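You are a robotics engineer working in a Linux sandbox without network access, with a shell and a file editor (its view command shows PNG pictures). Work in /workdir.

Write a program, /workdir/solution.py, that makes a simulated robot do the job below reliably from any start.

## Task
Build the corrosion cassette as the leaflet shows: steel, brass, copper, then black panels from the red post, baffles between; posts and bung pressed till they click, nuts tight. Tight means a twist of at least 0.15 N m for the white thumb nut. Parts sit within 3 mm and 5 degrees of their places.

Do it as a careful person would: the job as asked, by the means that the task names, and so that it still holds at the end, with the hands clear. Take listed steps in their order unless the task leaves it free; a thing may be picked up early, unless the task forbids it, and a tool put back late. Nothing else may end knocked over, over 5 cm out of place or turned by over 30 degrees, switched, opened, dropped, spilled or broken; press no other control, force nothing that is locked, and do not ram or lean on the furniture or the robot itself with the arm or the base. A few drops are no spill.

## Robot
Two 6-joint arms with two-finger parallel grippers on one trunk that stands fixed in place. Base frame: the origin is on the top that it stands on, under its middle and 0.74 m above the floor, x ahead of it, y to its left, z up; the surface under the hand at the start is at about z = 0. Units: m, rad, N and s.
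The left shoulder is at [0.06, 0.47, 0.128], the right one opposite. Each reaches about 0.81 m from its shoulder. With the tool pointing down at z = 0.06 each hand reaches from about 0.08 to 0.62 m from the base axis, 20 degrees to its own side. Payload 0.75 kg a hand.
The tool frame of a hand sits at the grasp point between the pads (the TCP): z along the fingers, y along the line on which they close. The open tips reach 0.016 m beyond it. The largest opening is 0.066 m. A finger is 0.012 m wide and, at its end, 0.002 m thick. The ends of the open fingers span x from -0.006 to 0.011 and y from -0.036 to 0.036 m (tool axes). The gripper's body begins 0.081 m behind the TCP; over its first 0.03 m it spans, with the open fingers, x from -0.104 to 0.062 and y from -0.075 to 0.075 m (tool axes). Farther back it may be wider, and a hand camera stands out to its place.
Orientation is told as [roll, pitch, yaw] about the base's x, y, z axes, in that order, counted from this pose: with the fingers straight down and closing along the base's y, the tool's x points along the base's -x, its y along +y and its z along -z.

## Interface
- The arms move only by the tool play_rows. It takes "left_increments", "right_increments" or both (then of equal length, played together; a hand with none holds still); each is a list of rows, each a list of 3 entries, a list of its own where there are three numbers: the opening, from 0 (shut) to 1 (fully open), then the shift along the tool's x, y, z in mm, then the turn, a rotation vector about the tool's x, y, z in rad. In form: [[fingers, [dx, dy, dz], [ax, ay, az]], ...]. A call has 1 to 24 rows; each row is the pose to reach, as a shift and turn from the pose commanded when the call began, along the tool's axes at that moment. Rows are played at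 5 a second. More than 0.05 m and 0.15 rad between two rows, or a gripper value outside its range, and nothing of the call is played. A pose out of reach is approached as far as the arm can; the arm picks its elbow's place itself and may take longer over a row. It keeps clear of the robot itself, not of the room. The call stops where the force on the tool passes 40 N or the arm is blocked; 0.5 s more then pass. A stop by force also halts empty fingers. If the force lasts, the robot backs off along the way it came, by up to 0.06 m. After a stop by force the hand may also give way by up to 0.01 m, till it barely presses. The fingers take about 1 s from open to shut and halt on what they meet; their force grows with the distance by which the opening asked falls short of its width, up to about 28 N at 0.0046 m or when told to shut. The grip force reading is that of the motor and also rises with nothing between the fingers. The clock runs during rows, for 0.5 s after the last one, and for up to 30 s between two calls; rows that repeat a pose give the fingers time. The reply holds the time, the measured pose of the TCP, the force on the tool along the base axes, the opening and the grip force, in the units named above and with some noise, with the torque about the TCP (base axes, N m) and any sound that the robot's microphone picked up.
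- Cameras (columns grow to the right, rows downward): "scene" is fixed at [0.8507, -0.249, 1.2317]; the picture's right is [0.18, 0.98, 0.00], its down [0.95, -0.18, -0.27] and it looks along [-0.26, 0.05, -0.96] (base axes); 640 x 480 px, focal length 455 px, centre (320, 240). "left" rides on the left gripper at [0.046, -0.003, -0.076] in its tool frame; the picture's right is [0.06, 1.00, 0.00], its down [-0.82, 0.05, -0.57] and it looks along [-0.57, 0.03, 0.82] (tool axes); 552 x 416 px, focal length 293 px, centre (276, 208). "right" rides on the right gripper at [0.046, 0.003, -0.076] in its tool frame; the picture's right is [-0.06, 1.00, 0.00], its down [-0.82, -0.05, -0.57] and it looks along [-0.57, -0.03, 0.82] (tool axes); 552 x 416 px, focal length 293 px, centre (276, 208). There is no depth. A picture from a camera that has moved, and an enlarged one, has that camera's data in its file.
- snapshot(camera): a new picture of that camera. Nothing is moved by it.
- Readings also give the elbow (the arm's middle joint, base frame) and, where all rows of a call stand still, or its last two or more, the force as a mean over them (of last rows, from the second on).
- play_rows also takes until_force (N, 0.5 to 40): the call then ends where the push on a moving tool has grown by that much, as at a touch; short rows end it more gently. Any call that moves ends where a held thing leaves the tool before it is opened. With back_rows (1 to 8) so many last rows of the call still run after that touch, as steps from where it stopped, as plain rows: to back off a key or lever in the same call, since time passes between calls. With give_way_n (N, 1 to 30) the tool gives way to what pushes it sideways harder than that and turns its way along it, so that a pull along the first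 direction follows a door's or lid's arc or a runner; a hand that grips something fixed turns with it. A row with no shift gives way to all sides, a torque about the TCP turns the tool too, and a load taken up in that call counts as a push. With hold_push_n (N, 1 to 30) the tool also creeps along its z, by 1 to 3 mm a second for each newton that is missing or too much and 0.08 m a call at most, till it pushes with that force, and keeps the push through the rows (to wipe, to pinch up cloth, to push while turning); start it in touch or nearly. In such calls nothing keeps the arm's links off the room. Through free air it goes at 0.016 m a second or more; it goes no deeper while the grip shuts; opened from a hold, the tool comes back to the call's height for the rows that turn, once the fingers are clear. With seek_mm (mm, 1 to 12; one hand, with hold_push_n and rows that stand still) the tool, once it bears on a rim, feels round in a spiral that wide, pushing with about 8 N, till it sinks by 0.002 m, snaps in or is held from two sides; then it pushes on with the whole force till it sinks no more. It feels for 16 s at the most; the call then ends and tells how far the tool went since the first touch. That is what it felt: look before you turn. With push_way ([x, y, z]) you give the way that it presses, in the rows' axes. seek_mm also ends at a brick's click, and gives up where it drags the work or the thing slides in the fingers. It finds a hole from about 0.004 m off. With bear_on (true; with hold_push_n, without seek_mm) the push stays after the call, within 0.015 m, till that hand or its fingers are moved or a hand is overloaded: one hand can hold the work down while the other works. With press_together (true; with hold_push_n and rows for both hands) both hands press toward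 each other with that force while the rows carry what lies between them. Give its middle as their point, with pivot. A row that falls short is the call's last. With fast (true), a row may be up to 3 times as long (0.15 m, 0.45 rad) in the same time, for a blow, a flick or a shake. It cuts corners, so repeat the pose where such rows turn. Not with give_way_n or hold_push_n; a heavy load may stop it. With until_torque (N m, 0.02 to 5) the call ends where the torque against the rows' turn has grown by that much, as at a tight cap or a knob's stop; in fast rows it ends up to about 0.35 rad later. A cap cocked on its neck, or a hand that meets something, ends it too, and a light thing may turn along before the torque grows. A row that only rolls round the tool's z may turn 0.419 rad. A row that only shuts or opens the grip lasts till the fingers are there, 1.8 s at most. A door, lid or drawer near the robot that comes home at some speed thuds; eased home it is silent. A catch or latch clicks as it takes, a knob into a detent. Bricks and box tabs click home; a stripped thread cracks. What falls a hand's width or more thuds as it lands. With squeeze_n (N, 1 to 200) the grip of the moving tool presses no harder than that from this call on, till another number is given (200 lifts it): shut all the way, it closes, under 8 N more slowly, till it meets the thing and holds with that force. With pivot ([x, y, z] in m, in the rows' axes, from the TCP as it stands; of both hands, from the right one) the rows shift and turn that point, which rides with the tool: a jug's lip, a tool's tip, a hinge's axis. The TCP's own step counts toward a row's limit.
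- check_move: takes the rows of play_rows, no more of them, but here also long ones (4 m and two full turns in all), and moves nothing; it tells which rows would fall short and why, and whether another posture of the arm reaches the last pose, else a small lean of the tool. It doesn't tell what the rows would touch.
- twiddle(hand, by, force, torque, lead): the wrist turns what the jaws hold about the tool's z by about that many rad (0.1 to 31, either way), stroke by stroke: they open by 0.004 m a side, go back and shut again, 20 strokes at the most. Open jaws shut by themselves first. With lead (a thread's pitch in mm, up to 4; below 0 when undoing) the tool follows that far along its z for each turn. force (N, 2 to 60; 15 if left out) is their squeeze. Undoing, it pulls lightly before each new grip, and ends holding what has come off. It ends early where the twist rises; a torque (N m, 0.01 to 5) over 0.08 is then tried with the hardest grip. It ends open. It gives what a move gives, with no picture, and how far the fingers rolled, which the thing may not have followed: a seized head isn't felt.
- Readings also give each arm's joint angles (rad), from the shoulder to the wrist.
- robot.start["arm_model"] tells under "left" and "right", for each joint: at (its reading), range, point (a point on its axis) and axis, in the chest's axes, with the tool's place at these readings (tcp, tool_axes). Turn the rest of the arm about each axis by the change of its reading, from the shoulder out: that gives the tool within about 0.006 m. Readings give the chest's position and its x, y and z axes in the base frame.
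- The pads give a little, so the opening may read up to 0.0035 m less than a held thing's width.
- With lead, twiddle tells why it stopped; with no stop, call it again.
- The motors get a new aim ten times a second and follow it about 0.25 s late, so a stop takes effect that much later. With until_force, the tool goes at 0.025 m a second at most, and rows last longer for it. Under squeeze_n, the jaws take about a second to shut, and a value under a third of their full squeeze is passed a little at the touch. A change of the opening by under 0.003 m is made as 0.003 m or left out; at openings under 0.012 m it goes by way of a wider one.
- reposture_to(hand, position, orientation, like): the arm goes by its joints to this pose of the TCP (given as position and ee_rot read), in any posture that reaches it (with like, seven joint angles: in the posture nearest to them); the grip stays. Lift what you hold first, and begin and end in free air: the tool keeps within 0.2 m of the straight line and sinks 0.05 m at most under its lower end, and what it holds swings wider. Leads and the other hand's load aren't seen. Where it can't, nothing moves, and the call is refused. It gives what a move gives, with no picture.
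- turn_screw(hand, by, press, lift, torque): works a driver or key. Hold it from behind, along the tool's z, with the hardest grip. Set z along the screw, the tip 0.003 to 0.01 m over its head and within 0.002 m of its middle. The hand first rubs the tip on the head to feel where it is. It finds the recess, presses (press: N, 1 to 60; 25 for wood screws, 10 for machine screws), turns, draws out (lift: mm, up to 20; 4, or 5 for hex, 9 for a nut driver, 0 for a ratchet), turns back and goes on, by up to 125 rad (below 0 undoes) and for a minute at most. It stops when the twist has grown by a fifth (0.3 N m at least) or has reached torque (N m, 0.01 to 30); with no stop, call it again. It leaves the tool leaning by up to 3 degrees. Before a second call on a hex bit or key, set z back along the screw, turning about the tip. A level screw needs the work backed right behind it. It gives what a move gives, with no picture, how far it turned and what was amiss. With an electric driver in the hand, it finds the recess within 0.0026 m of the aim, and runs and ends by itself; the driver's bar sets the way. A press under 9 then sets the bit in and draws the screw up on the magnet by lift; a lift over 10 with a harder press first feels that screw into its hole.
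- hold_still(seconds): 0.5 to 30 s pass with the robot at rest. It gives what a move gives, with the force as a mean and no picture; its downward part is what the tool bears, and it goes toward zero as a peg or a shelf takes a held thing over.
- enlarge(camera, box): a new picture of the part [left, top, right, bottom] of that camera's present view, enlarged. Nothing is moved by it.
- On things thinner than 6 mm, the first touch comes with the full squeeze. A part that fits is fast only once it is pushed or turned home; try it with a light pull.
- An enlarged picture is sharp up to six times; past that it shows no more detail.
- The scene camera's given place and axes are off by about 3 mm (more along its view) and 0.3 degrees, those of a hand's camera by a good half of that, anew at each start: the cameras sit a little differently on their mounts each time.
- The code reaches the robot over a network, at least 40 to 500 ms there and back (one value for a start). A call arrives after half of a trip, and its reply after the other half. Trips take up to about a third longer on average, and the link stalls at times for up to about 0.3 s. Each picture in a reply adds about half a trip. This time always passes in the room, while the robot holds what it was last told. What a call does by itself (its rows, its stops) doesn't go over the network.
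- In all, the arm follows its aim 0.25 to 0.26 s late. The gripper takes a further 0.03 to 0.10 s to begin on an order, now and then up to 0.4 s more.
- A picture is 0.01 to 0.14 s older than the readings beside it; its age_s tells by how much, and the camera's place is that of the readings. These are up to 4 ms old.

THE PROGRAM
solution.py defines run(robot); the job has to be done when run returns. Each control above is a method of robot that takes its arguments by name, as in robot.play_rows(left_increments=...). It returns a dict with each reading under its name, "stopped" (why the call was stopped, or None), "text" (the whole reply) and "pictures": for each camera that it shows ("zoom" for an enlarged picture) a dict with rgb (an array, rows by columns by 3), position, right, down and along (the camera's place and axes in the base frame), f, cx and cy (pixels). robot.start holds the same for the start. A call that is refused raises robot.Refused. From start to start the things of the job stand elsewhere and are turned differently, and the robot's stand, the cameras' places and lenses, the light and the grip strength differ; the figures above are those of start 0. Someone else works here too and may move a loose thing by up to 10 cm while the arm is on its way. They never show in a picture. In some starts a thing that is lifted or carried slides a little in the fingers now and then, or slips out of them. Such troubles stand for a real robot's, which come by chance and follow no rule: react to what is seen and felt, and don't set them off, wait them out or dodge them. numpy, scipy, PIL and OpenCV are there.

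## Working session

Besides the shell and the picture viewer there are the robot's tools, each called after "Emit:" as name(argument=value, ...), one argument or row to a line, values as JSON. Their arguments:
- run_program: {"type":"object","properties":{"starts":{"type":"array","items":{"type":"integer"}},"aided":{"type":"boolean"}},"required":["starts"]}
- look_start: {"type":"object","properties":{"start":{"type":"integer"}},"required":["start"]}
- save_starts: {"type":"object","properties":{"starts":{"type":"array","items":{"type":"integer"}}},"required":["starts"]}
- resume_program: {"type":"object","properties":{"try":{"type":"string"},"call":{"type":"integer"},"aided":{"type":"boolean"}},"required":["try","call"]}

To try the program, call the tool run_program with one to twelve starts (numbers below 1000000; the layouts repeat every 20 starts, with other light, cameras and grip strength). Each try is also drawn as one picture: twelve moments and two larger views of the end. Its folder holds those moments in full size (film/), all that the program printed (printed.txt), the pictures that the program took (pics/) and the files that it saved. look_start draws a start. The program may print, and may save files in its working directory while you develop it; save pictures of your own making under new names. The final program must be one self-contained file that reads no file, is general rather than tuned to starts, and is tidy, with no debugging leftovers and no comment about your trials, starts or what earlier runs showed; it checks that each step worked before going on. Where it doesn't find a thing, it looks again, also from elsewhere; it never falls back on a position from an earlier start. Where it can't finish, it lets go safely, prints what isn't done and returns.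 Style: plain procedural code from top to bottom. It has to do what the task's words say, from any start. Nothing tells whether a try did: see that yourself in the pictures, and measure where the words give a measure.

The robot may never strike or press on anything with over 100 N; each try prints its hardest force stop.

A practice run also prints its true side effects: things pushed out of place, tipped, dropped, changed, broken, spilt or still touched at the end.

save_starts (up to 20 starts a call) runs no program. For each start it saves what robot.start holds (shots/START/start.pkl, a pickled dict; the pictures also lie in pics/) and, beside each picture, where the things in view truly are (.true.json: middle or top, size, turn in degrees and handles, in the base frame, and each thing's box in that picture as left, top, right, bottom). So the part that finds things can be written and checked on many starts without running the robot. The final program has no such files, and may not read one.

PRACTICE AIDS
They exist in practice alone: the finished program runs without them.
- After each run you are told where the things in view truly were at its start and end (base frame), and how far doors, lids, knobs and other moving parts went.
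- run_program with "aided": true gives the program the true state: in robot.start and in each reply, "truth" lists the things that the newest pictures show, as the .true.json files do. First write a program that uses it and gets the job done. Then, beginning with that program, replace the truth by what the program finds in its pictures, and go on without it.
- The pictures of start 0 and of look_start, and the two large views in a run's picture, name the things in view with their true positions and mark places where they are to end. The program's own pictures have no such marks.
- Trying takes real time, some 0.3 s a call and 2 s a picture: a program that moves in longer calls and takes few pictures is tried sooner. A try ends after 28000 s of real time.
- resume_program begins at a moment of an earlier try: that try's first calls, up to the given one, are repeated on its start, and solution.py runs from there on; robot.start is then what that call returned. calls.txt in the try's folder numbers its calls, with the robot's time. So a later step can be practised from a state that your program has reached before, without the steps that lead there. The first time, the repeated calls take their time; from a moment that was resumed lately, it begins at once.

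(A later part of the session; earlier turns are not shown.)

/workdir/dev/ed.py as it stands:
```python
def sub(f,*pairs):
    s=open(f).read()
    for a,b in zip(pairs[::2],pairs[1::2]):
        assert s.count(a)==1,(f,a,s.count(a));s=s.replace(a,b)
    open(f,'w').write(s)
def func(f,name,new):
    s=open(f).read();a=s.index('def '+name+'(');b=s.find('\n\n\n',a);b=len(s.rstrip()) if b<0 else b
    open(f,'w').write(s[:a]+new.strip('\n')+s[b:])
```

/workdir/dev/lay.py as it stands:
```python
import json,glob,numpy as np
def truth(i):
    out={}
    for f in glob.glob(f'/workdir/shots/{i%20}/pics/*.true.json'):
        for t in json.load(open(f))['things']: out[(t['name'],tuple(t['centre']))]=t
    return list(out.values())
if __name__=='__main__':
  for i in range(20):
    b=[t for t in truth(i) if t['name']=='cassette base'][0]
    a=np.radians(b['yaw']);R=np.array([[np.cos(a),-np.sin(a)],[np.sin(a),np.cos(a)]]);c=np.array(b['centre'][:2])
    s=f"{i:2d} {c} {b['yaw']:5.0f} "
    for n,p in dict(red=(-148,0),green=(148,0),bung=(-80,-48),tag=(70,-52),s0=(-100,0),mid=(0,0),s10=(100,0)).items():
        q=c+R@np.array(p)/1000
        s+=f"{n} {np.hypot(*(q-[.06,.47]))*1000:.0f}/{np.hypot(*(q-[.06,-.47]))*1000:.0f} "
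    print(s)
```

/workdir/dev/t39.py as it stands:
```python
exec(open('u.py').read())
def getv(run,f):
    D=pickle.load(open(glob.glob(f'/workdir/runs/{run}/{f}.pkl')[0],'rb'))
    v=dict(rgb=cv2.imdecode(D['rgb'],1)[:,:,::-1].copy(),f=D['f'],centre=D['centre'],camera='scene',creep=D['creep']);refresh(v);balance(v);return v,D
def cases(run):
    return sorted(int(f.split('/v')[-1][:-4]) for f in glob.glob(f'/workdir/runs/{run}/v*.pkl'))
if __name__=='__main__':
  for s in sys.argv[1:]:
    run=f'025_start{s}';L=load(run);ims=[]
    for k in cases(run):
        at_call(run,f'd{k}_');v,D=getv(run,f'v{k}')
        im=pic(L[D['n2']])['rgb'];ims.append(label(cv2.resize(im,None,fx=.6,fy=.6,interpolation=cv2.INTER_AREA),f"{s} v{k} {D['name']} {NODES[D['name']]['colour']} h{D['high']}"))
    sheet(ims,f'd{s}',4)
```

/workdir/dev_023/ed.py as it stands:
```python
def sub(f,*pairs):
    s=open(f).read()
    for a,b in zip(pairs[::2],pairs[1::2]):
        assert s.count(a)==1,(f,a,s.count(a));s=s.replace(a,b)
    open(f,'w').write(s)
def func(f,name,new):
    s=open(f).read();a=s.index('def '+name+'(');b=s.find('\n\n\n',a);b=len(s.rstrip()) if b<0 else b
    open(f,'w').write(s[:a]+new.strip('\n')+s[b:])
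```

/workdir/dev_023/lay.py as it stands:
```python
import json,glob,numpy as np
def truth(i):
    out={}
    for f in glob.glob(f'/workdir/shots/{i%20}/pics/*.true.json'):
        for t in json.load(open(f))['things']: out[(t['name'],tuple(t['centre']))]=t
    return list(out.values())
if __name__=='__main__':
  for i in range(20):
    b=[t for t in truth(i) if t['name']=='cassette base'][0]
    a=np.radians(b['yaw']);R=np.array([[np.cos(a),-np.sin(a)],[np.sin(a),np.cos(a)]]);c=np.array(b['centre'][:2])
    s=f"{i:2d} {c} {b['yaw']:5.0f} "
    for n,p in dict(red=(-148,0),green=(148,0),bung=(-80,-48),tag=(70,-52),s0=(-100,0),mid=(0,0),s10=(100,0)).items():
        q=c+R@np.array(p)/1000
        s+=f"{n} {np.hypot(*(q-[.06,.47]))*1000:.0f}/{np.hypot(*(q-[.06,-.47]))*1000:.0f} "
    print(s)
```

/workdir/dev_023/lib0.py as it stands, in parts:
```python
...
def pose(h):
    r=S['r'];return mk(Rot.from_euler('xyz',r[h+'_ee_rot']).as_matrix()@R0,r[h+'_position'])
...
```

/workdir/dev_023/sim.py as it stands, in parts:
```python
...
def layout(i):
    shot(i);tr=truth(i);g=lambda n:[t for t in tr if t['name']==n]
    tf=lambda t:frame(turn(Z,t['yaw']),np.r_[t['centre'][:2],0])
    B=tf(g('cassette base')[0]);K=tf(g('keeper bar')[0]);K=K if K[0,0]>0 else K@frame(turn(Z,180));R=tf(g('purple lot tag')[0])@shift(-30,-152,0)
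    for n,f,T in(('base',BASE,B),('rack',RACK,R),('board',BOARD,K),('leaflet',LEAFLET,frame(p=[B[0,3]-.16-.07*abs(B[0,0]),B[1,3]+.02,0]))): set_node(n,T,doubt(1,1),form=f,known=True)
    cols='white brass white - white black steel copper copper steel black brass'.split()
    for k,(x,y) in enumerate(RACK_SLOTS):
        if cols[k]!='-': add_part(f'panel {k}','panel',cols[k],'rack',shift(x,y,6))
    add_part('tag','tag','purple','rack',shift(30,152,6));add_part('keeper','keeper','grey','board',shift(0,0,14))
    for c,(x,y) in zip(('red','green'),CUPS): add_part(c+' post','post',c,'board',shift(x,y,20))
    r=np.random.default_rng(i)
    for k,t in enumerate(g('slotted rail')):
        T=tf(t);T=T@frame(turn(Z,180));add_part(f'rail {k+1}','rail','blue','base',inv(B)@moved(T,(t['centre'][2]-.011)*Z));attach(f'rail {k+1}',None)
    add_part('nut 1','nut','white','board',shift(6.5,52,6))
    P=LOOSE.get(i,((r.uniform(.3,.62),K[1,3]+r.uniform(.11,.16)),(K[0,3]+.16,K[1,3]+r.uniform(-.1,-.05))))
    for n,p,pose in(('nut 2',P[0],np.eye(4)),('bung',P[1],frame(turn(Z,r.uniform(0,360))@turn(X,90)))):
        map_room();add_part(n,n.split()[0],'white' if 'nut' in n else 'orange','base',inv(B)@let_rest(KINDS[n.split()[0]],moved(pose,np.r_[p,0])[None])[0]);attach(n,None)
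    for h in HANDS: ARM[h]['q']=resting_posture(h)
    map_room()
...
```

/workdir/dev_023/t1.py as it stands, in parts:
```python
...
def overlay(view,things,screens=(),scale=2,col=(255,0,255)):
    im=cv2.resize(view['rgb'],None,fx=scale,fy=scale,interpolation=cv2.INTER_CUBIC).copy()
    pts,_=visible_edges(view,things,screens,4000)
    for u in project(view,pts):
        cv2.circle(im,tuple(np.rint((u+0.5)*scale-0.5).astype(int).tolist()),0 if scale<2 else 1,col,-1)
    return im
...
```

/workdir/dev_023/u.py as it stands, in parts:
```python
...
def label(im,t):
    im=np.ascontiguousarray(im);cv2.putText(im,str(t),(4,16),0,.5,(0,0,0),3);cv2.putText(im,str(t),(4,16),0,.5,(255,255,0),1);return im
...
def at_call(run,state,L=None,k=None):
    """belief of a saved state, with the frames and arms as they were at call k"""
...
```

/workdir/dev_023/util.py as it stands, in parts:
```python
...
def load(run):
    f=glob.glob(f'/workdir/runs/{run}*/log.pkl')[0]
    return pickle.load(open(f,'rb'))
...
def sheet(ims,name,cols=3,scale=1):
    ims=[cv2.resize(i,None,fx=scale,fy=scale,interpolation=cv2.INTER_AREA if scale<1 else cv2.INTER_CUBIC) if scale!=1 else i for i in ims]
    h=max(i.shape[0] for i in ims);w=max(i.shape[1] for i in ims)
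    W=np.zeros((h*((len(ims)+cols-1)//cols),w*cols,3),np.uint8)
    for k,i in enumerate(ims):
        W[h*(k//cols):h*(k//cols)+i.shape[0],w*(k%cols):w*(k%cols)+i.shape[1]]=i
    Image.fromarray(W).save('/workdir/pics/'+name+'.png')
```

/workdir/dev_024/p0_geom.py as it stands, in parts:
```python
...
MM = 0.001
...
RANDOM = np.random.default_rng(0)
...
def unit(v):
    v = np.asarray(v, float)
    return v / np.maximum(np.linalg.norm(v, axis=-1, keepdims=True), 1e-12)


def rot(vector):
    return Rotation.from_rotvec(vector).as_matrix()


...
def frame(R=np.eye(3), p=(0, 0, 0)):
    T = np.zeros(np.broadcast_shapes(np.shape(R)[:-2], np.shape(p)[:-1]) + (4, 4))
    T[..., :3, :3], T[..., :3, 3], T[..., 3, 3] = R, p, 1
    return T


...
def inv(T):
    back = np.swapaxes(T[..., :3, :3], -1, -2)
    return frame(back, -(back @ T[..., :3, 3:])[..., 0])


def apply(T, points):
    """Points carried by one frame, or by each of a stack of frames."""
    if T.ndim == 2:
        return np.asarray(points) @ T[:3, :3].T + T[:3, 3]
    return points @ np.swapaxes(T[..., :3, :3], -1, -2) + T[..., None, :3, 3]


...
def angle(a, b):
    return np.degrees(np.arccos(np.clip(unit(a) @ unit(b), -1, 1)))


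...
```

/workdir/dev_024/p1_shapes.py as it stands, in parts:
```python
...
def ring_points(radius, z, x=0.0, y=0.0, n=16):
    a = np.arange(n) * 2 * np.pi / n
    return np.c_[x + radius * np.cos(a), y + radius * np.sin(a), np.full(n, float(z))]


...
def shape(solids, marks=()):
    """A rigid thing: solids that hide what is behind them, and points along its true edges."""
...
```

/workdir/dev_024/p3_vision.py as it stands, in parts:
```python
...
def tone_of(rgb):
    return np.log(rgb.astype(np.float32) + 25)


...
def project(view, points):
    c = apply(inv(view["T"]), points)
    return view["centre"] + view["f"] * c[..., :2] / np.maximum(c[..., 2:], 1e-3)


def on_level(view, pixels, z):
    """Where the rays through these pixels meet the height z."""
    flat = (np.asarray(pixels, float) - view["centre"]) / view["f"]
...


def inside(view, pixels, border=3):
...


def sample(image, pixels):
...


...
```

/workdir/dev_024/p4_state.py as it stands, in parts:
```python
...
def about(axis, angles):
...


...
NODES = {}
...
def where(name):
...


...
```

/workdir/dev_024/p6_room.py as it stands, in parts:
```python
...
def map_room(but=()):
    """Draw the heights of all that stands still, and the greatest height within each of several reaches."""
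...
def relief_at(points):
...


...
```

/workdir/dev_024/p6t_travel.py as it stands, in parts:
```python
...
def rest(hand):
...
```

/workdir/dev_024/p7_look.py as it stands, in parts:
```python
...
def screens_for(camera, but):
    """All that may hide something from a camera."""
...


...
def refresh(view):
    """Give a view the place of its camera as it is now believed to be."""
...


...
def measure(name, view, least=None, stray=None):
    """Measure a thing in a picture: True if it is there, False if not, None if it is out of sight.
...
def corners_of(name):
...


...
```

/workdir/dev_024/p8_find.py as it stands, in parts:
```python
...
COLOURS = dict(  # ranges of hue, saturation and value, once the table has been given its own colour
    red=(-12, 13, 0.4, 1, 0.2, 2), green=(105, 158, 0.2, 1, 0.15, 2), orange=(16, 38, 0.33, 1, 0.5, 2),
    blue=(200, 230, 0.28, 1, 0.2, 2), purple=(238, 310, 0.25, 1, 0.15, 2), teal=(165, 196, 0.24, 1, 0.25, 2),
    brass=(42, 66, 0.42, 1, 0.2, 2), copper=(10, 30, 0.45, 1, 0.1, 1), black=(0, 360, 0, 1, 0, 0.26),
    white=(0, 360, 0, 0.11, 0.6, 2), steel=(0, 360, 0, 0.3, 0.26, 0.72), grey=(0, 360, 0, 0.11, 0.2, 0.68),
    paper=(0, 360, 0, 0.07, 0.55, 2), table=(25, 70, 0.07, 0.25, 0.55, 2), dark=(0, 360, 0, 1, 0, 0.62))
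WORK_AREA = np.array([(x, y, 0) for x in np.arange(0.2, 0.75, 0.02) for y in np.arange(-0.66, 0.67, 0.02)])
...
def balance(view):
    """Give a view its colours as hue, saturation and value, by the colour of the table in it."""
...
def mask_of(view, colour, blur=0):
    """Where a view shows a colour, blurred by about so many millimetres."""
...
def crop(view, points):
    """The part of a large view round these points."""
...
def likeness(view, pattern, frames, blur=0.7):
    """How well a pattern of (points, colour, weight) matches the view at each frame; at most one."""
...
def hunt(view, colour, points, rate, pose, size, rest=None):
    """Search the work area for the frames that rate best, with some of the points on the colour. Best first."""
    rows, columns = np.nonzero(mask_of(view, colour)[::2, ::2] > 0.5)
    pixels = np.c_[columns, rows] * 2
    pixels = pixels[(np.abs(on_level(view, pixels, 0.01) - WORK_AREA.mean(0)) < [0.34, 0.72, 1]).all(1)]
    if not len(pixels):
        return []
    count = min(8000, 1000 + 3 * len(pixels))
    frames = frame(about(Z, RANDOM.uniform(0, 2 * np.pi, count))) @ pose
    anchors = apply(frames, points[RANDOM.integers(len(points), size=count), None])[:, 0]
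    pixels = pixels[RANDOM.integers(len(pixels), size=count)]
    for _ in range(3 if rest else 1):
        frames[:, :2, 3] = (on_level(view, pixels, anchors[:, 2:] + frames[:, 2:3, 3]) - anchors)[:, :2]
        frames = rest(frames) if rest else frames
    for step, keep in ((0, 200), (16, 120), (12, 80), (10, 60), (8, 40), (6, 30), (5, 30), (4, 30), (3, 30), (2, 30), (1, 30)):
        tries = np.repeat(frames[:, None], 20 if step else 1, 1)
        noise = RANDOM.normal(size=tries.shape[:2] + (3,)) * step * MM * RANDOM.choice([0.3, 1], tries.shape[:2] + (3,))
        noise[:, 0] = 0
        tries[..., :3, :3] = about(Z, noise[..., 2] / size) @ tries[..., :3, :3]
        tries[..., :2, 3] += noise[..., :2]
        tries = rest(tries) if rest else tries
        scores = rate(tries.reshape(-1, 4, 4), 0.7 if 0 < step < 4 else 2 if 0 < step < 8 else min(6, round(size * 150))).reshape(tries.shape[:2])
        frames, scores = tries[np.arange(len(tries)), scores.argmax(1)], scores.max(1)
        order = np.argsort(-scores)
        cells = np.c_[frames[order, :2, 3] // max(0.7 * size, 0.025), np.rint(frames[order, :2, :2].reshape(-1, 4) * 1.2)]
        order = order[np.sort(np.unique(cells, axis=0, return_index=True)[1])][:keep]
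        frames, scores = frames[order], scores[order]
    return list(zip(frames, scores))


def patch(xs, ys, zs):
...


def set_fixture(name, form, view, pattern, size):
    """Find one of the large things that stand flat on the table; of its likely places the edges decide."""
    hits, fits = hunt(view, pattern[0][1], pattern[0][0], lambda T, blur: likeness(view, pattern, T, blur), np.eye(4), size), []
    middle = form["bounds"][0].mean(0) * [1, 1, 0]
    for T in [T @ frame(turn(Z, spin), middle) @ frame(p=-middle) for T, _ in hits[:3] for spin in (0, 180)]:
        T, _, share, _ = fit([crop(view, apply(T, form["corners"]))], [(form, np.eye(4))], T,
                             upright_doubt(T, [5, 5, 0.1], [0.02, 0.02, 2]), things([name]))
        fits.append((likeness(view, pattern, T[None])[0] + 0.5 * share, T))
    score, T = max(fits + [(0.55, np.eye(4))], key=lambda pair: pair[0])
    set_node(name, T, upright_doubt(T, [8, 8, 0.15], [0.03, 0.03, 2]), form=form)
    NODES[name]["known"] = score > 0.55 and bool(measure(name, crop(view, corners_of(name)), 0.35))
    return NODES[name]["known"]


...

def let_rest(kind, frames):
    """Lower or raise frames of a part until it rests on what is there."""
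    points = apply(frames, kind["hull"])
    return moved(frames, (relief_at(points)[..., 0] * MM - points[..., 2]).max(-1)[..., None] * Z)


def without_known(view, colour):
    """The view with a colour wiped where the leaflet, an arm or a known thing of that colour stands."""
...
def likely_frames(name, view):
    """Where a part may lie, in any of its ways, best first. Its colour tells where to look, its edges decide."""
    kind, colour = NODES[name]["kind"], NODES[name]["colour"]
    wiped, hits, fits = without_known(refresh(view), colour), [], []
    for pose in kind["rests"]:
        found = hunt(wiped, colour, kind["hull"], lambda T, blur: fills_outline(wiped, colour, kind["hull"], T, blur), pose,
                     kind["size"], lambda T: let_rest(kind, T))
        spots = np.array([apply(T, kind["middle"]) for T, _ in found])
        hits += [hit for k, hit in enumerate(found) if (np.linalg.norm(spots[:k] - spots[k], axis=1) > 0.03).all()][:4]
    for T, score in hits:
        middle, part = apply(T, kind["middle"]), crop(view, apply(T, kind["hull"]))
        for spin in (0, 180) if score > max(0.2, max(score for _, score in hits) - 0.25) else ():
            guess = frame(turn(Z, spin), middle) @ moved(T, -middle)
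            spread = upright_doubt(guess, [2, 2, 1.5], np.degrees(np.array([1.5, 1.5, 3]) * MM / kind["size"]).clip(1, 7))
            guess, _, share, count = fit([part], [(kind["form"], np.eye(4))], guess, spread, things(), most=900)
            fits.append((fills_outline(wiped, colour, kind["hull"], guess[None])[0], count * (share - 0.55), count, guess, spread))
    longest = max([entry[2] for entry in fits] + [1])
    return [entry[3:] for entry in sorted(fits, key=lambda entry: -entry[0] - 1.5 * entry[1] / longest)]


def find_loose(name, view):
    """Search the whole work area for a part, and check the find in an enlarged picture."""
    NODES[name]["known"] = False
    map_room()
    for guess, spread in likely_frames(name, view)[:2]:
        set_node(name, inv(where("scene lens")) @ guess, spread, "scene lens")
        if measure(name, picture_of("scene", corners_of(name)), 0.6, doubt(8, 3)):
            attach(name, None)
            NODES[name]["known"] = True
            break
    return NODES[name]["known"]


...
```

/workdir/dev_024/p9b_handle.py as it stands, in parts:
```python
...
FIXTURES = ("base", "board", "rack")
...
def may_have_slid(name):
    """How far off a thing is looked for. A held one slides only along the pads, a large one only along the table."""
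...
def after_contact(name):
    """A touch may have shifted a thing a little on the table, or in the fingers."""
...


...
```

View /workdir/pics/a.png

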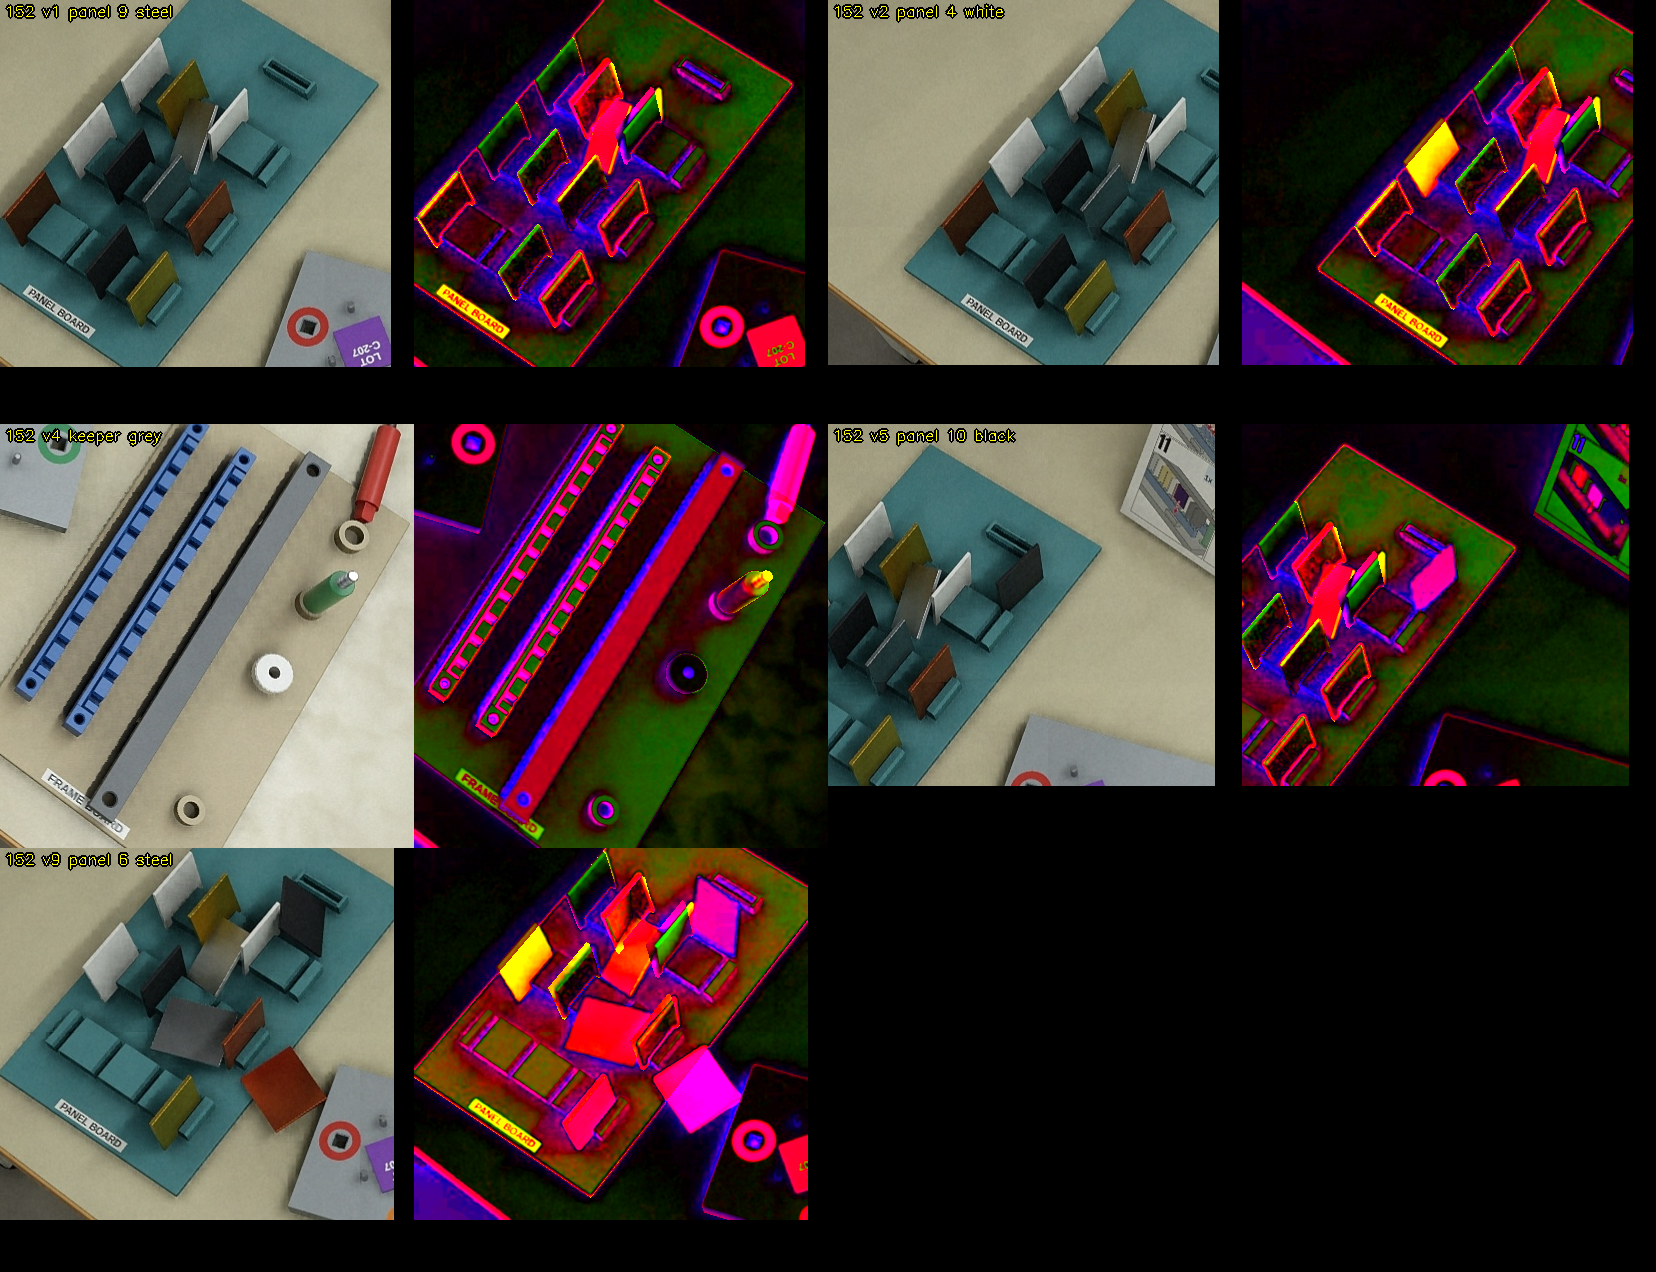

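```bash
cd /workdir/dev; cat > q1.py <<'E'
def backdrop(view):
    """For each pixel, how far off the nearest known surface lies, and the number of the thing that it belongs to."""
    size = view["rgb"].shape[1::-1]
    rays = np.dstack([(np.dstack(np.meshgrid(*map(np.arange, size))) - view["centre"]) / view["f"], np.ones(size[::-1])])
    depth = view["T"][2, 3] / np.maximum(-rays @ view["T"][2, :3], 1e-3)
    owner = np.zeros(depth.shape, int)
    for k, (form, T) in enumerate(screens_for(view["camera"], ()), 1):
        C = inv(view["T"]) @ T
        for body in form["solids"]:
            pixels = project(view, apply(T, body["corners"]))
            (x0, y0), (x1, y1) = np.clip([pixels.min(0), pixels.max(0) + 1], 0, size).astype(int)
            normals = body["planes"][:, :3] @ C[:3, :3].T
            rate = rays[y0:y1, x0:x1] @ normals.T + 1e-15
            t = (normals @ C[:3, 3] - body["planes"][:, 3]) / rate
            enter = np.where(rate < 0, t, 0).max(-1)
            hit = (enter < np.where(rate > 0, t, np.inf).min(-1)) & (enter < depth[y0:y1, x0:x1])
            depth[y0:y1, x0:x1][hit], owner[y0:y1, x0:x1][hit] = enter[hit], k
    return depth.astype(np.float32), owner


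def unexplained(view, colour):
    """The view marked where it differs from the things that are known, the more so where it shows a colour."""
    balance(refresh(view))
    depth, owner = backdrop(view)
    tone = cv2.GaussianBlur(tone_of(view["rgb"]), (0, 0), 0.8)
    for k in np.unique(owner):
        tone[owner == k] -= np.median(tone[owner == k], 0)
    light = tone.mean(2)
    odd = np.max([tone.std(2) / 0.05 - 0.4, light / 0.25 - 0.6, -light / 0.7 - 0.3], 0).clip(0, 1)
    odd = cv2.morphologyEx(odd, cv2.MORPH_OPEN, np.ones((3, 3), np.uint8))
    view = dict(view, masks={(colour, 0): odd * (0.55 + 0.45 * mask_of(view, colour, 1))}, depth=depth)
    return without_known(view, colour)


def hunt(view, colour, points, rate, poses, size, rest=None, tumbled=False):
    """Search the work area for the frames that rate best, with some of the points on the colour. Best first."""
    rows, columns = np.nonzero(mask_of(view, colour)[::2, ::2] > 0.5)
    pixels = np.c_[columns, rows] * 2
    pixels = pixels[(np.abs(on_level(view, pixels, 0.01) - WORK_AREA.mean(0)) < [0.34, 0.72, 1]).all(1)]
    if not len(pixels):
        return []
    count = min(8000, 1000 + 3 * len(pixels)) * (1 + 2 * tumbled)
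    frames = frame(about(Z, RANDOM.uniform(0, 2 * np.pi, count))) @ poses[RANDOM.integers(len(poses), size=count)]
    anchors = apply(frames, points[RANDOM.integers(len(points), size=count), None])[:, 0]
    pixels = pixels[RANDOM.integers(len(pixels), size=count)]
    for _ in range(3 if rest else 1):
        frames[:, :2, 3] = (on_level(view, pixels, anchors[:, 2:] + frames[:, 2:3, 3]) - anchors)[:, :2]
        frames = rest(frames) if rest else frames
    stages = ((0, 200), (16, 120), (12, 80), (10, 60), (8, 40), (6, 30), (5, 30), (4, 30), (3, 30), (2, 30), (1, 30))
    for step, keep in np.repeat(stages, 1 + 2 * tumbled, 0):
        tries = np.repeat(frames[:, None], 20 if step else 1, 1)
        noise = RANDOM.normal(size=tries.shape[:2] + (6,)) * step * MM * RANDOM.choice([0.3, 1], tries.shape[:2] + (6,))
        noise[:, 0], noise[..., 2:5] = 0, noise[..., 2:5] * tumbled
        tries[..., :3, :3] = rot(noise[..., 3:].reshape(-1, 3) / size).reshape(tries.shape[:2] + (3, 3)) @ tries[..., :3, :3]
        tries[..., :3, 3] += noise[..., :3] * [1, 1, 0] + noise[..., 2:3] * unit(view["T"][:3, 3] - tries[..., :3, 3])
        tries = rest(tries) if rest and not tumbled else tries
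        blur = 0.7 if 0 < step < 4 else 2 if 0 < step < 8 else min(6, round(size * 150))
        scores = rate(tries.reshape(-1, 4, 4), blur).reshape(tries.shape[:2])
        frames, scores = tries[np.arange(len(tries)), scores.argmax(1)], scores.max(1)
        order = np.argsort(-scores)
        cells = np.c_[frames[order, :2, 3] // max(0.7 * size, 0.025), np.rint(frames[order, :2, :2].reshape(-1, 4) * 1.2)]
        order = order[np.sort(np.unique(cells, axis=0, return_index=True)[1])][:keep * (1 + 2 * tumbled)]
        frames, scores = frames[order], scores[order]
    return list(zip(frames, scores))


def covers(view, colour, points, frames, blur):
    """Like fills_outline, for a body that may be partly hidden or be seen edge-on."""
    room = apply(frames, points)
    spots = np.concatenate([project(view, room), apply(inv(view["T"]), room)[..., 2:]], -1)
    ways = ring_points(1, 0, n=20)
    rim = np.take_along_axis(spots, (spots @ ways.T).argmax(1)[..., None], 1)
    sides = np.roll(rim, 1, 1) - rim
    lengths = np.linalg.norm(sides[..., :2], axis=-1)
    marks = np.linspace(0.5, 39.5, 40)[None, :, None] / 40 * lengths.sum(1)[:, None, None]
    gone = ((marks - (lengths.cumsum(1) - lengths)[:, None]) / (lengths[:, None] + 1e-9))
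    ...
E
sed -n 1,40p t14.py
```

```text
exec(open('u.py').read())
from lay import truth
import time
for k,v in KINDS.items(): print(k,len(v['grips']),len(v['skin']),end='; ')
print()
ims=[]
for i in map(int,sys.argv[1:]):
    t=time.time();v=surv(i)
    picture_of=lambda cam,pts,m=0:crop(v,pts)
    print(i,find_fixtures(v),round(time.time()-t,1),end=' ');find_parts(v)
    print(''.join((NODES[f'panel {k}']['colour'] or '--')[:2]+' ' for k in range(12)),[n for n in NODES if 'kind' in NODES[n] and not NODES[n]['known']],round(time.time()-t,1))
    for n in('rail 1','rail 2','nut 1','nut 2','bung'):
        T=where(n);print(' ',n,np.round(T[:3,3]*1e3).astype(int),round(T[2,2],1),round(heading(T[:3,0])) if 'r' in n else '',end='')
    print()
    c=crop(v,np.concatenate([corners_of(n) for n in NODES if 'kind' in NODES[n] and is_known(n)]))
    im=overlay(c,things());ims.append(cv2.resize(im,None,fx=760/im.shape[1],fy=760/im.shape[1],interpolation=cv2.INTER_AREA))
sheet(ims,'a',2)
```

```bash
cd /workdir/dev; cat > ch1.py <<'E'
exec(open('ed.py').read())
src=open('q1.py').read()
get=lambda n:src[src.index('def '+n):].split('\n\n\ndef ')[0]+'\n'
func('p8_find.py','hunt',get('hunt'))
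sub('p8_find.py','lambda T, blur: likeness(view, pattern, T, blur), np.eye(4), size)','lambda T, blur: likeness(view, pattern, T, blur), np.eye(4)[None], size)')
sub('p8_find.py','frames, blur), pose,','frames, blur), pose,') if 0 else None
sub('p8_find.py','kind["hull"], T, blur), pose,','kind["hull"], T, blur), pose[None],')
s=open('p8_find.py').read()
new=get('backdrop')+'\n\n'+get('unexplained')+'''

def covers(view, colour, points, frames, blur):
    """How well the marks of a view fill the outline of a body at each frame, and stop there. What is hidden counts little."""
    room = apply(frames, points)
    spots = np.concatenate([project(view, room), apply(inv(view["T"]), room)[..., 2:]], -1)
    rim = np.take_along_axis(spots, (spots @ ring_points(1, 0, n=12).T).argmax(1)[..., None], 1)
    sides = np.roll(rim, -1, 1) - rim
    out = (sides[..., [1, 0, 2]] * [1, -1, 0]).repeat(4, 1)
    rim = (rim[:, :, None] + np.linspace(0.125, 0.875, 4)[:, None] * sides[:, :, None]).reshape(out.shape)
    lengths, pixel = np.linalg.norm(out, axis=-1) + 1e-9, MM * view["f"] / rim[..., 2:].clip(0.03)
    area = (rim * out).sum((1, 2)) / 8 / (pixel.mean((1, 2)) * np.ptp(points, axis=0).max() / MM) ** 2

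    def marks(at, unseen):
        seen = inside(view, at[..., :2], 0) & (sample(view["depth"], at[..., :2])[..., 0] > at[..., 2] - 3 * MM)
        return np.where(seen, sample(mask_of(view, colour, blur), at[..., :2])[..., 0], unseen)

    edge = marks(rim - 1.2 * pixel * unit(out), 0.3) - 2.4 * marks(rim + (1.2 + blur) * pixel * unit(out), 0.06)
    return (marks(spots, 0.3).mean(1) + np.average(edge, 1, lengths)) / 2 * area.clip(1e-3) ** 0.25


def unrest(points, frames):
    """By how much a body at each frame floats above what is there or sinks into it."""
    points = apply(frames, points)
    gaps = points[..., 2] - relief_at(points)[..., 0] * MM
    return gaps.min(-1).clip(0) - 2 * gaps.clip(-0.01, 0).mean(-1) - 2 * points[..., 2].min(-1).clip(None, 0)


def tumbled_frames(name, views):
    """Where a part may have come to lie or lean, by what the views leave unexplained. Best first."""
    kind, colour = NODES[name]["kind"], NODES[name]["colour"]
    points, marked = kind["hull"] - kind["middle"], [unexplained(view, colour) for view in views]
    poses = np.r_[kind["rests"], frame(where(name)[None, :3, :3])][RANDOM.integers(len(kind["rests"]) + 1, size=3000)]
    poses = poses @ frame(rot(RANDOM.normal(size=(3000, 3)) * RANDOM.choice([0, 0.3, 1.5], (3000, 1))))

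    def rate(frames, blur):
        return np.mean([covers(view, colour, points, frames, blur) for view in marked], 0) - 8 * unrest(points, frames)

    hits = hunt(marked[0], colour, points, rate, poses, kind["size"], lambda T: let_rest(points, T), True)
    return [(T @ frame(p=-kind["middle"]), score) for T, score in hits]


'''
s=s.replace('def find_loose(',new+'def find_loose(')
s=s.replace('''def let_rest(kind, frames):
    """Lower or raise frames of a part until it rests on what is there."""
    points = apply(frames, kind["hull"])''','''def let_rest(points, frames):
    """Lower or raise frames of a body until it rests on what is there."""
    points = apply(frames, points)''').replace('let_rest(kind, T)','let_rest(kind["hull"], T)')
open('p8_find.py','w').write(s)
E
python3 ch1.py; sed -i 's/let_rest(KINDS\[n.split()\[0\]\],/let_rest(KINDS[n.split()[0]]["hull"],/' sim.py
cat > t41.py <<'E'
exec(open('t39.py').read().split("if __name__")[0])
import time
ims=[]
for s in sys.argv[1].split(','):
    run=f'025_start{s}';L=load(run)
    for k in cases(run):
        if len(sys.argv)>2 and str(k) not in sys.argv[2].split(','): continue
        at_call(run,f'd{k}_');v,D=getv(run,f'v{k}');n=D['name']
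        for f in FIXTURES: after_contact(f);measure(f,crop(v,corners_of(f)),0.5,may_have_slid(f))
        map_room()
        c=crop(v,D['last'][:3,3]*[1,1,0]+patch((-50,50),(-50,50),[0]));t=time.time()
        H=tumbled_frames(n,[c]);t=time.time()-t
        u=unexplained(c,NODES[n]['colour']);m=mask_of(u,NODES[n]['colour'])
        im=c['rgb'].copy()
        for (T,sc),col in list(zip(H,[(255,0,255),(0,255,255),(255,255,0)]))[::-1]: im=overlay(c,[(NODES[n]['form'],T)],im=im,col=col)
        print(s,k,n,NODES[n]['colour'],round(t,1),[(round(sc,2),round(angle(T[:3,2],Z))) for T,sc in H[:5]],flush=True)
        f=330/im.shape[0]
        ims+=[label(cv2.resize(im,None,fx=f,fy=f),f"{s} v{k} {n} {NODES[n]['colour']}"),cv2.resize(np.dstack([m*255]*3).astype(np.uint8),None,fx=f,fy=f)]
sheet(ims,'a',4)
E
rm -f ../pics/a.png; python3 t41.py 152
```

```text
152 0 tag purple 2.0 [(np.float64(0.77), 66), (np.float64(0.77), 59), (np.float64(0.76), 60), (np.float64(0.76), 111), (np.float64(0.76), 129)]
152 1 panel 9 steel 2.4 [(np.float64(0.31), 94), (np.float64(0.31), 97), (np.float64(0.3), 48), (np.float64(0.29), 85), (np.float64(0.27), 137)]
152 2 panel 4 white 2.3 [(np.float64(0.48), 175), (np.float64(0.45), 4), (np.float64(0.44), 176), (np.float64(0.44), 6), (np.float64(0.44), 19)]
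152 3 red post red 3.3 [(np.float64(0.3), 155), (np.float64(0.29), 154), (np.float64(0.29), 154), (np.float64(0.29), 157), (np.float64(0.27), 26)]
152 4 keeper grey 2.6 [(np.float64(0.33), 40), (np.float64(0.33), 125), (np.float64(0.32), 134), (np.float64(0.32), 58), (np.float64(0.31), 17)]
152 5 panel 10 black 2.3 [(np.float64(0.43), 83), (np.float64(0.42), 3), (np.float64(0.42), 45), (np.float64(0.42), 45), (np.float64(0.39), 121)]
152 6 panel 11 brass 2.3 [(np.float64(0.24), 113), (np.float64(0.23), 59), (np.float64(0.23), 76), (np.float64(0.23), 101), (np.float64(0.23), 96)]
152 7 rail 2 blue 2.4 [(np.float64(0.27), 62), (np.float64(0.27), 126), (np.float64(0.26), 72), (np.float64(0.26), 110), (np.float64(0.26), 55)]
152 8 panel 8 copper 2.3 [(np.float64(0.46), 41), (np.float64(0.46), 138), (np.float64(0.46), 94), (np.float64(0.44), 86), (np.float64(0.41), 49)]
152 9 panel 6 steel 2.3 [(np.float64(0.36), 16), (np.float64(0.34), 94), (np.float64(0.33), 127), (np.float64(0.29), 87), (np.float64(0.27), 96)]
152 10 green post green 3.5 [(np.float64(0.17), 41), (np.float64(0.15), 92), (np.float64(0.15), 75), (np.float64(0.14), 88), (np.float64(0.14), 75)]
```

View /workdir/pics/a.png

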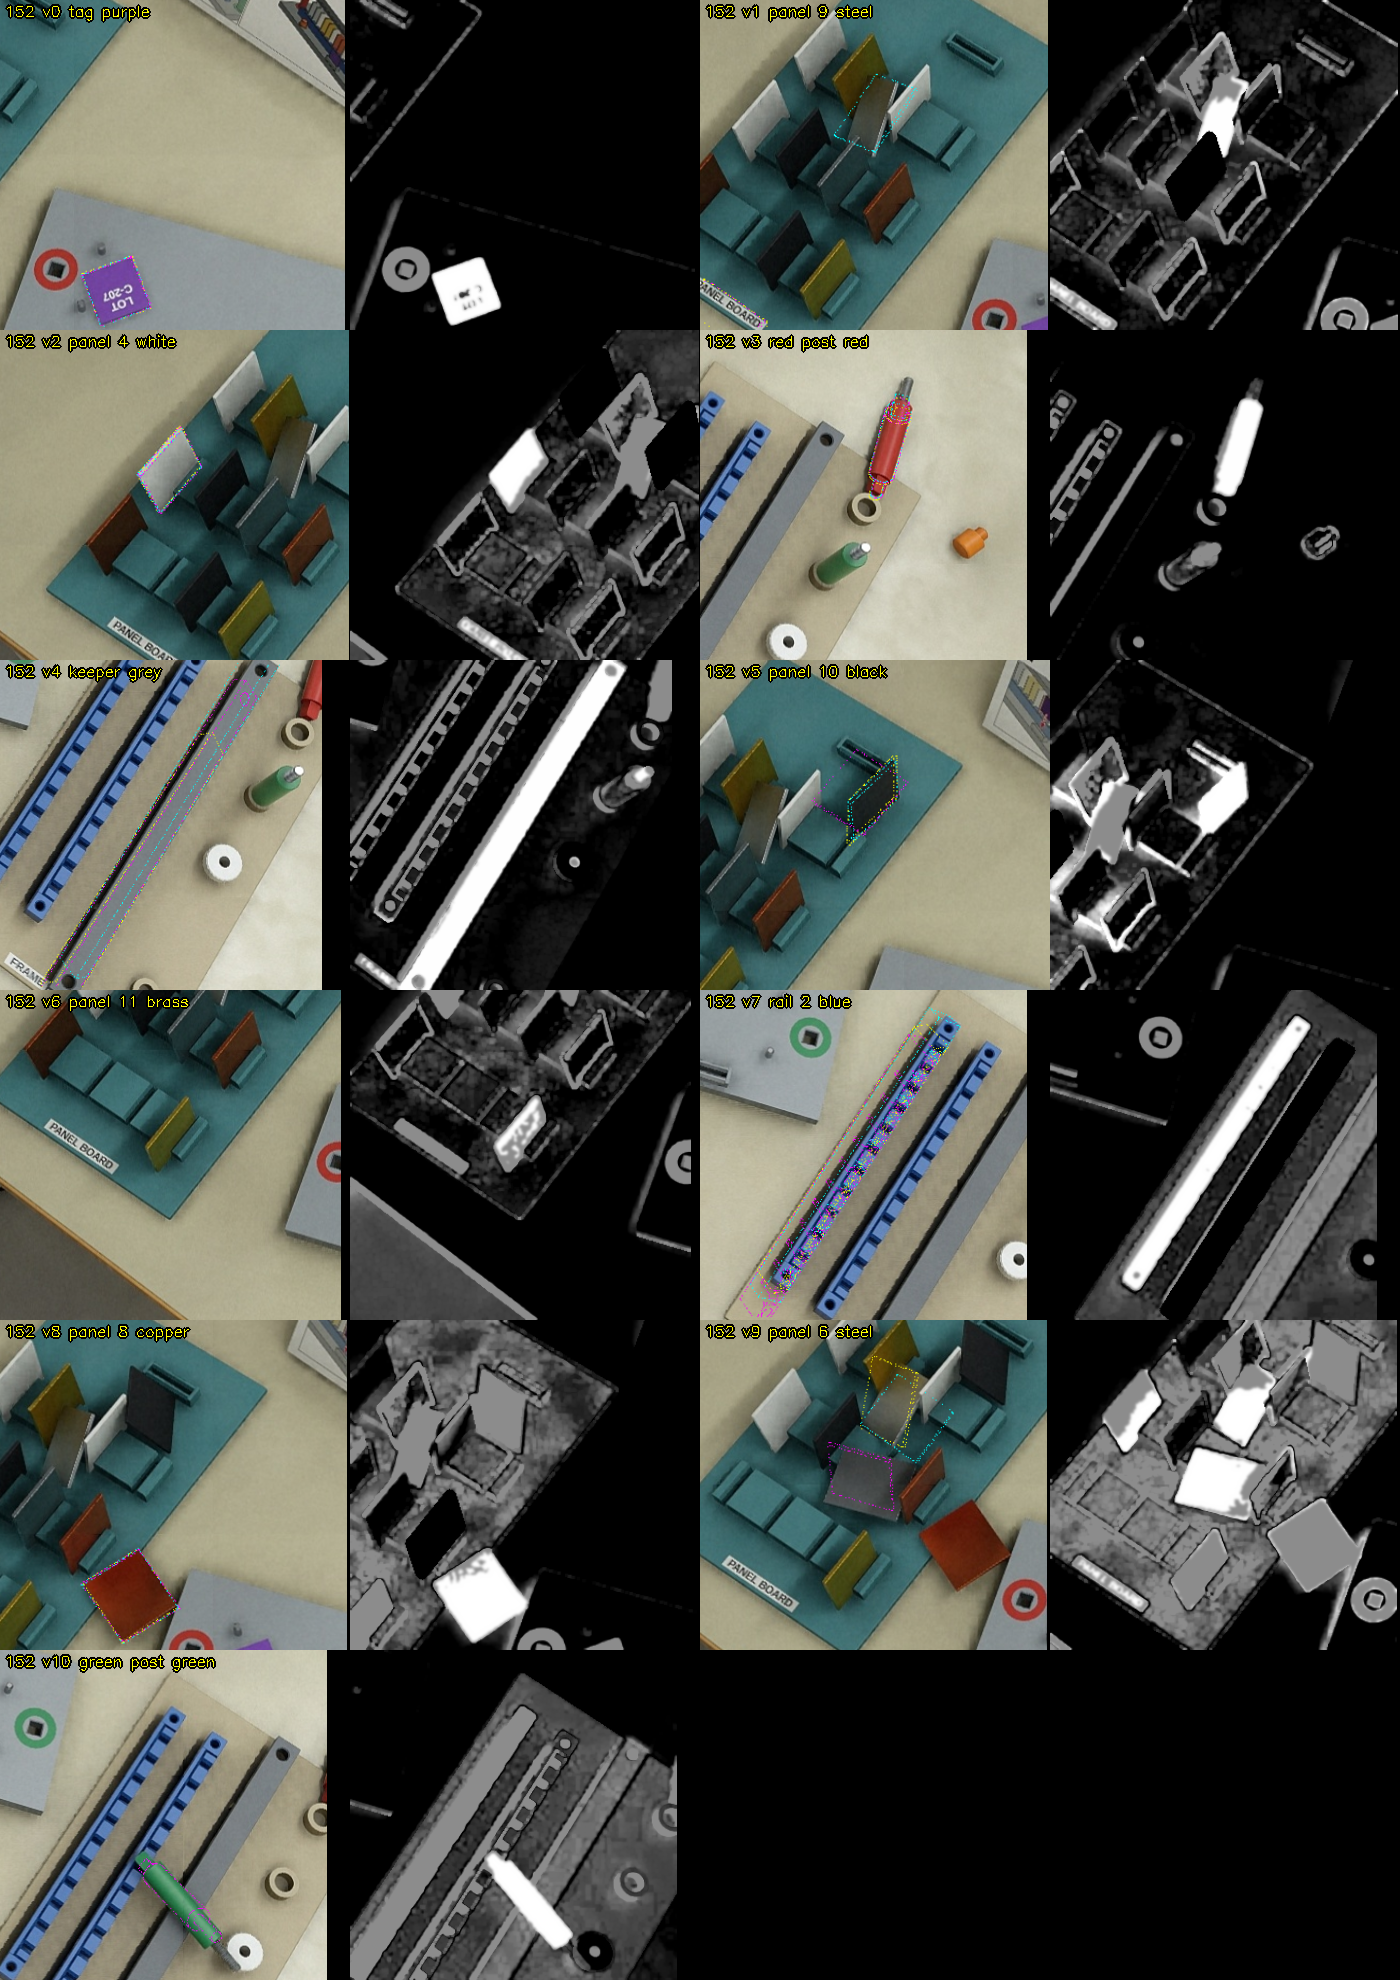

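```bash
cd /workdir/dev; cat > ch2.py <<'E'
exec(open('ed.py').read())
func('p8_find.py','unexplained','''def unexplained(view, colour):
    """The view marked where it differs from the things that are known, the more so where it shows a colour."""
    balance(refresh(view))
    depth, owner = backdrop(view)
    tone = np.log(cv2.GaussianBlur(view["rgb"].astype(np.float32), (0, 0), 1) + 4)
    light = tone.mean(2)
    tint, odd = tone - light[..., None], np.zeros_like(light)
    for on in (owner == k for k in np.unique(owner)):
        usual, lighter = np.median(tint[on], 0), light[on] - np.median(light[on])
        shade = 1 + 12 * usual.std()
        odd[on] = np.max([(tint[on] - usual).std(1) / (0.04 + 0.35 * usual.std()) - 0.6,
                          lighter / 0.2 / shade - 0.5, -lighter / 0.45 / shade - 0.3], 0).clip(0, 1)
    odd = cv2.morphologyEx(odd, cv2.MORPH_OPEN, np.ones((3, 3), np.uint8))
    plain = cv2.GaussianBlur((view["hsv"][..., 1] < 0.4).astype(np.float32), (0, 0), 1) if COLOURS[colour][2] == 0 else 0
    marks = odd * np.maximum(0.3 + 0.4 * plain, mask_of(view, colour, 0.5))
    return without_known(dict(view, masks={(colour, 0): marks}, depth=depth), colour)
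''')
E
python3 ch2.py; sed -i 's/round(sc,2)/round(float(sc),2)/' t41.py; rm -f ../pics/a.png; python3 t41.py 152 1,2,3,4,5,6,7,8,9,10
```

```text
152 1 panel 9 steel 2.1 [(0.39, 111), (0.36, 32), (0.35, 112), (0.34, 30), (0.32, 143)]
152 2 panel 4 white 2.1 [(0.46, 1), (0.45, 3), (0.45, 178), (0.45, 122), (0.41, 48)]
152 3 red post red 2.7 [(0.35, 156), (0.34, 62), (0.34, 158), (0.34, 151), (0.33, 154)]
152 4 keeper grey 2.5 [(0.36, 159), (0.36, 24), (0.35, 38), (0.35, 69), (0.31, 121)]
152 5 panel 10 black 1.9 [(0.41, 128), (0.41, 55), (0.37, 66), (0.36, 81), (0.35, 64)]
152 6 panel 11 brass 1.6 [(0.32, 7), (0.31, 43), (0.31, 134), (0.3, 106), (0.28, 93)]
152 7 rail 2 blue 2.4 [(0.31, 164), (0.3, 22), (0.28, 153), (0.27, 58), (0.27, 84)]
152 8 panel 8 copper 1.5 [(0.58, 40), (0.57, 140), (0.56, 141), (0.56, 93), (0.51, 86)]
152 9 panel 6 steel 2.4 [(0.59, 62), (0.58, 91), (0.55, 119), (0.55, 145), (0.55, 31)]
152 10 green post green 2.9 [(0.31, 133), (0.31, 52), (0.3, 144), (0.29, 35), (0.29, 32)]
```

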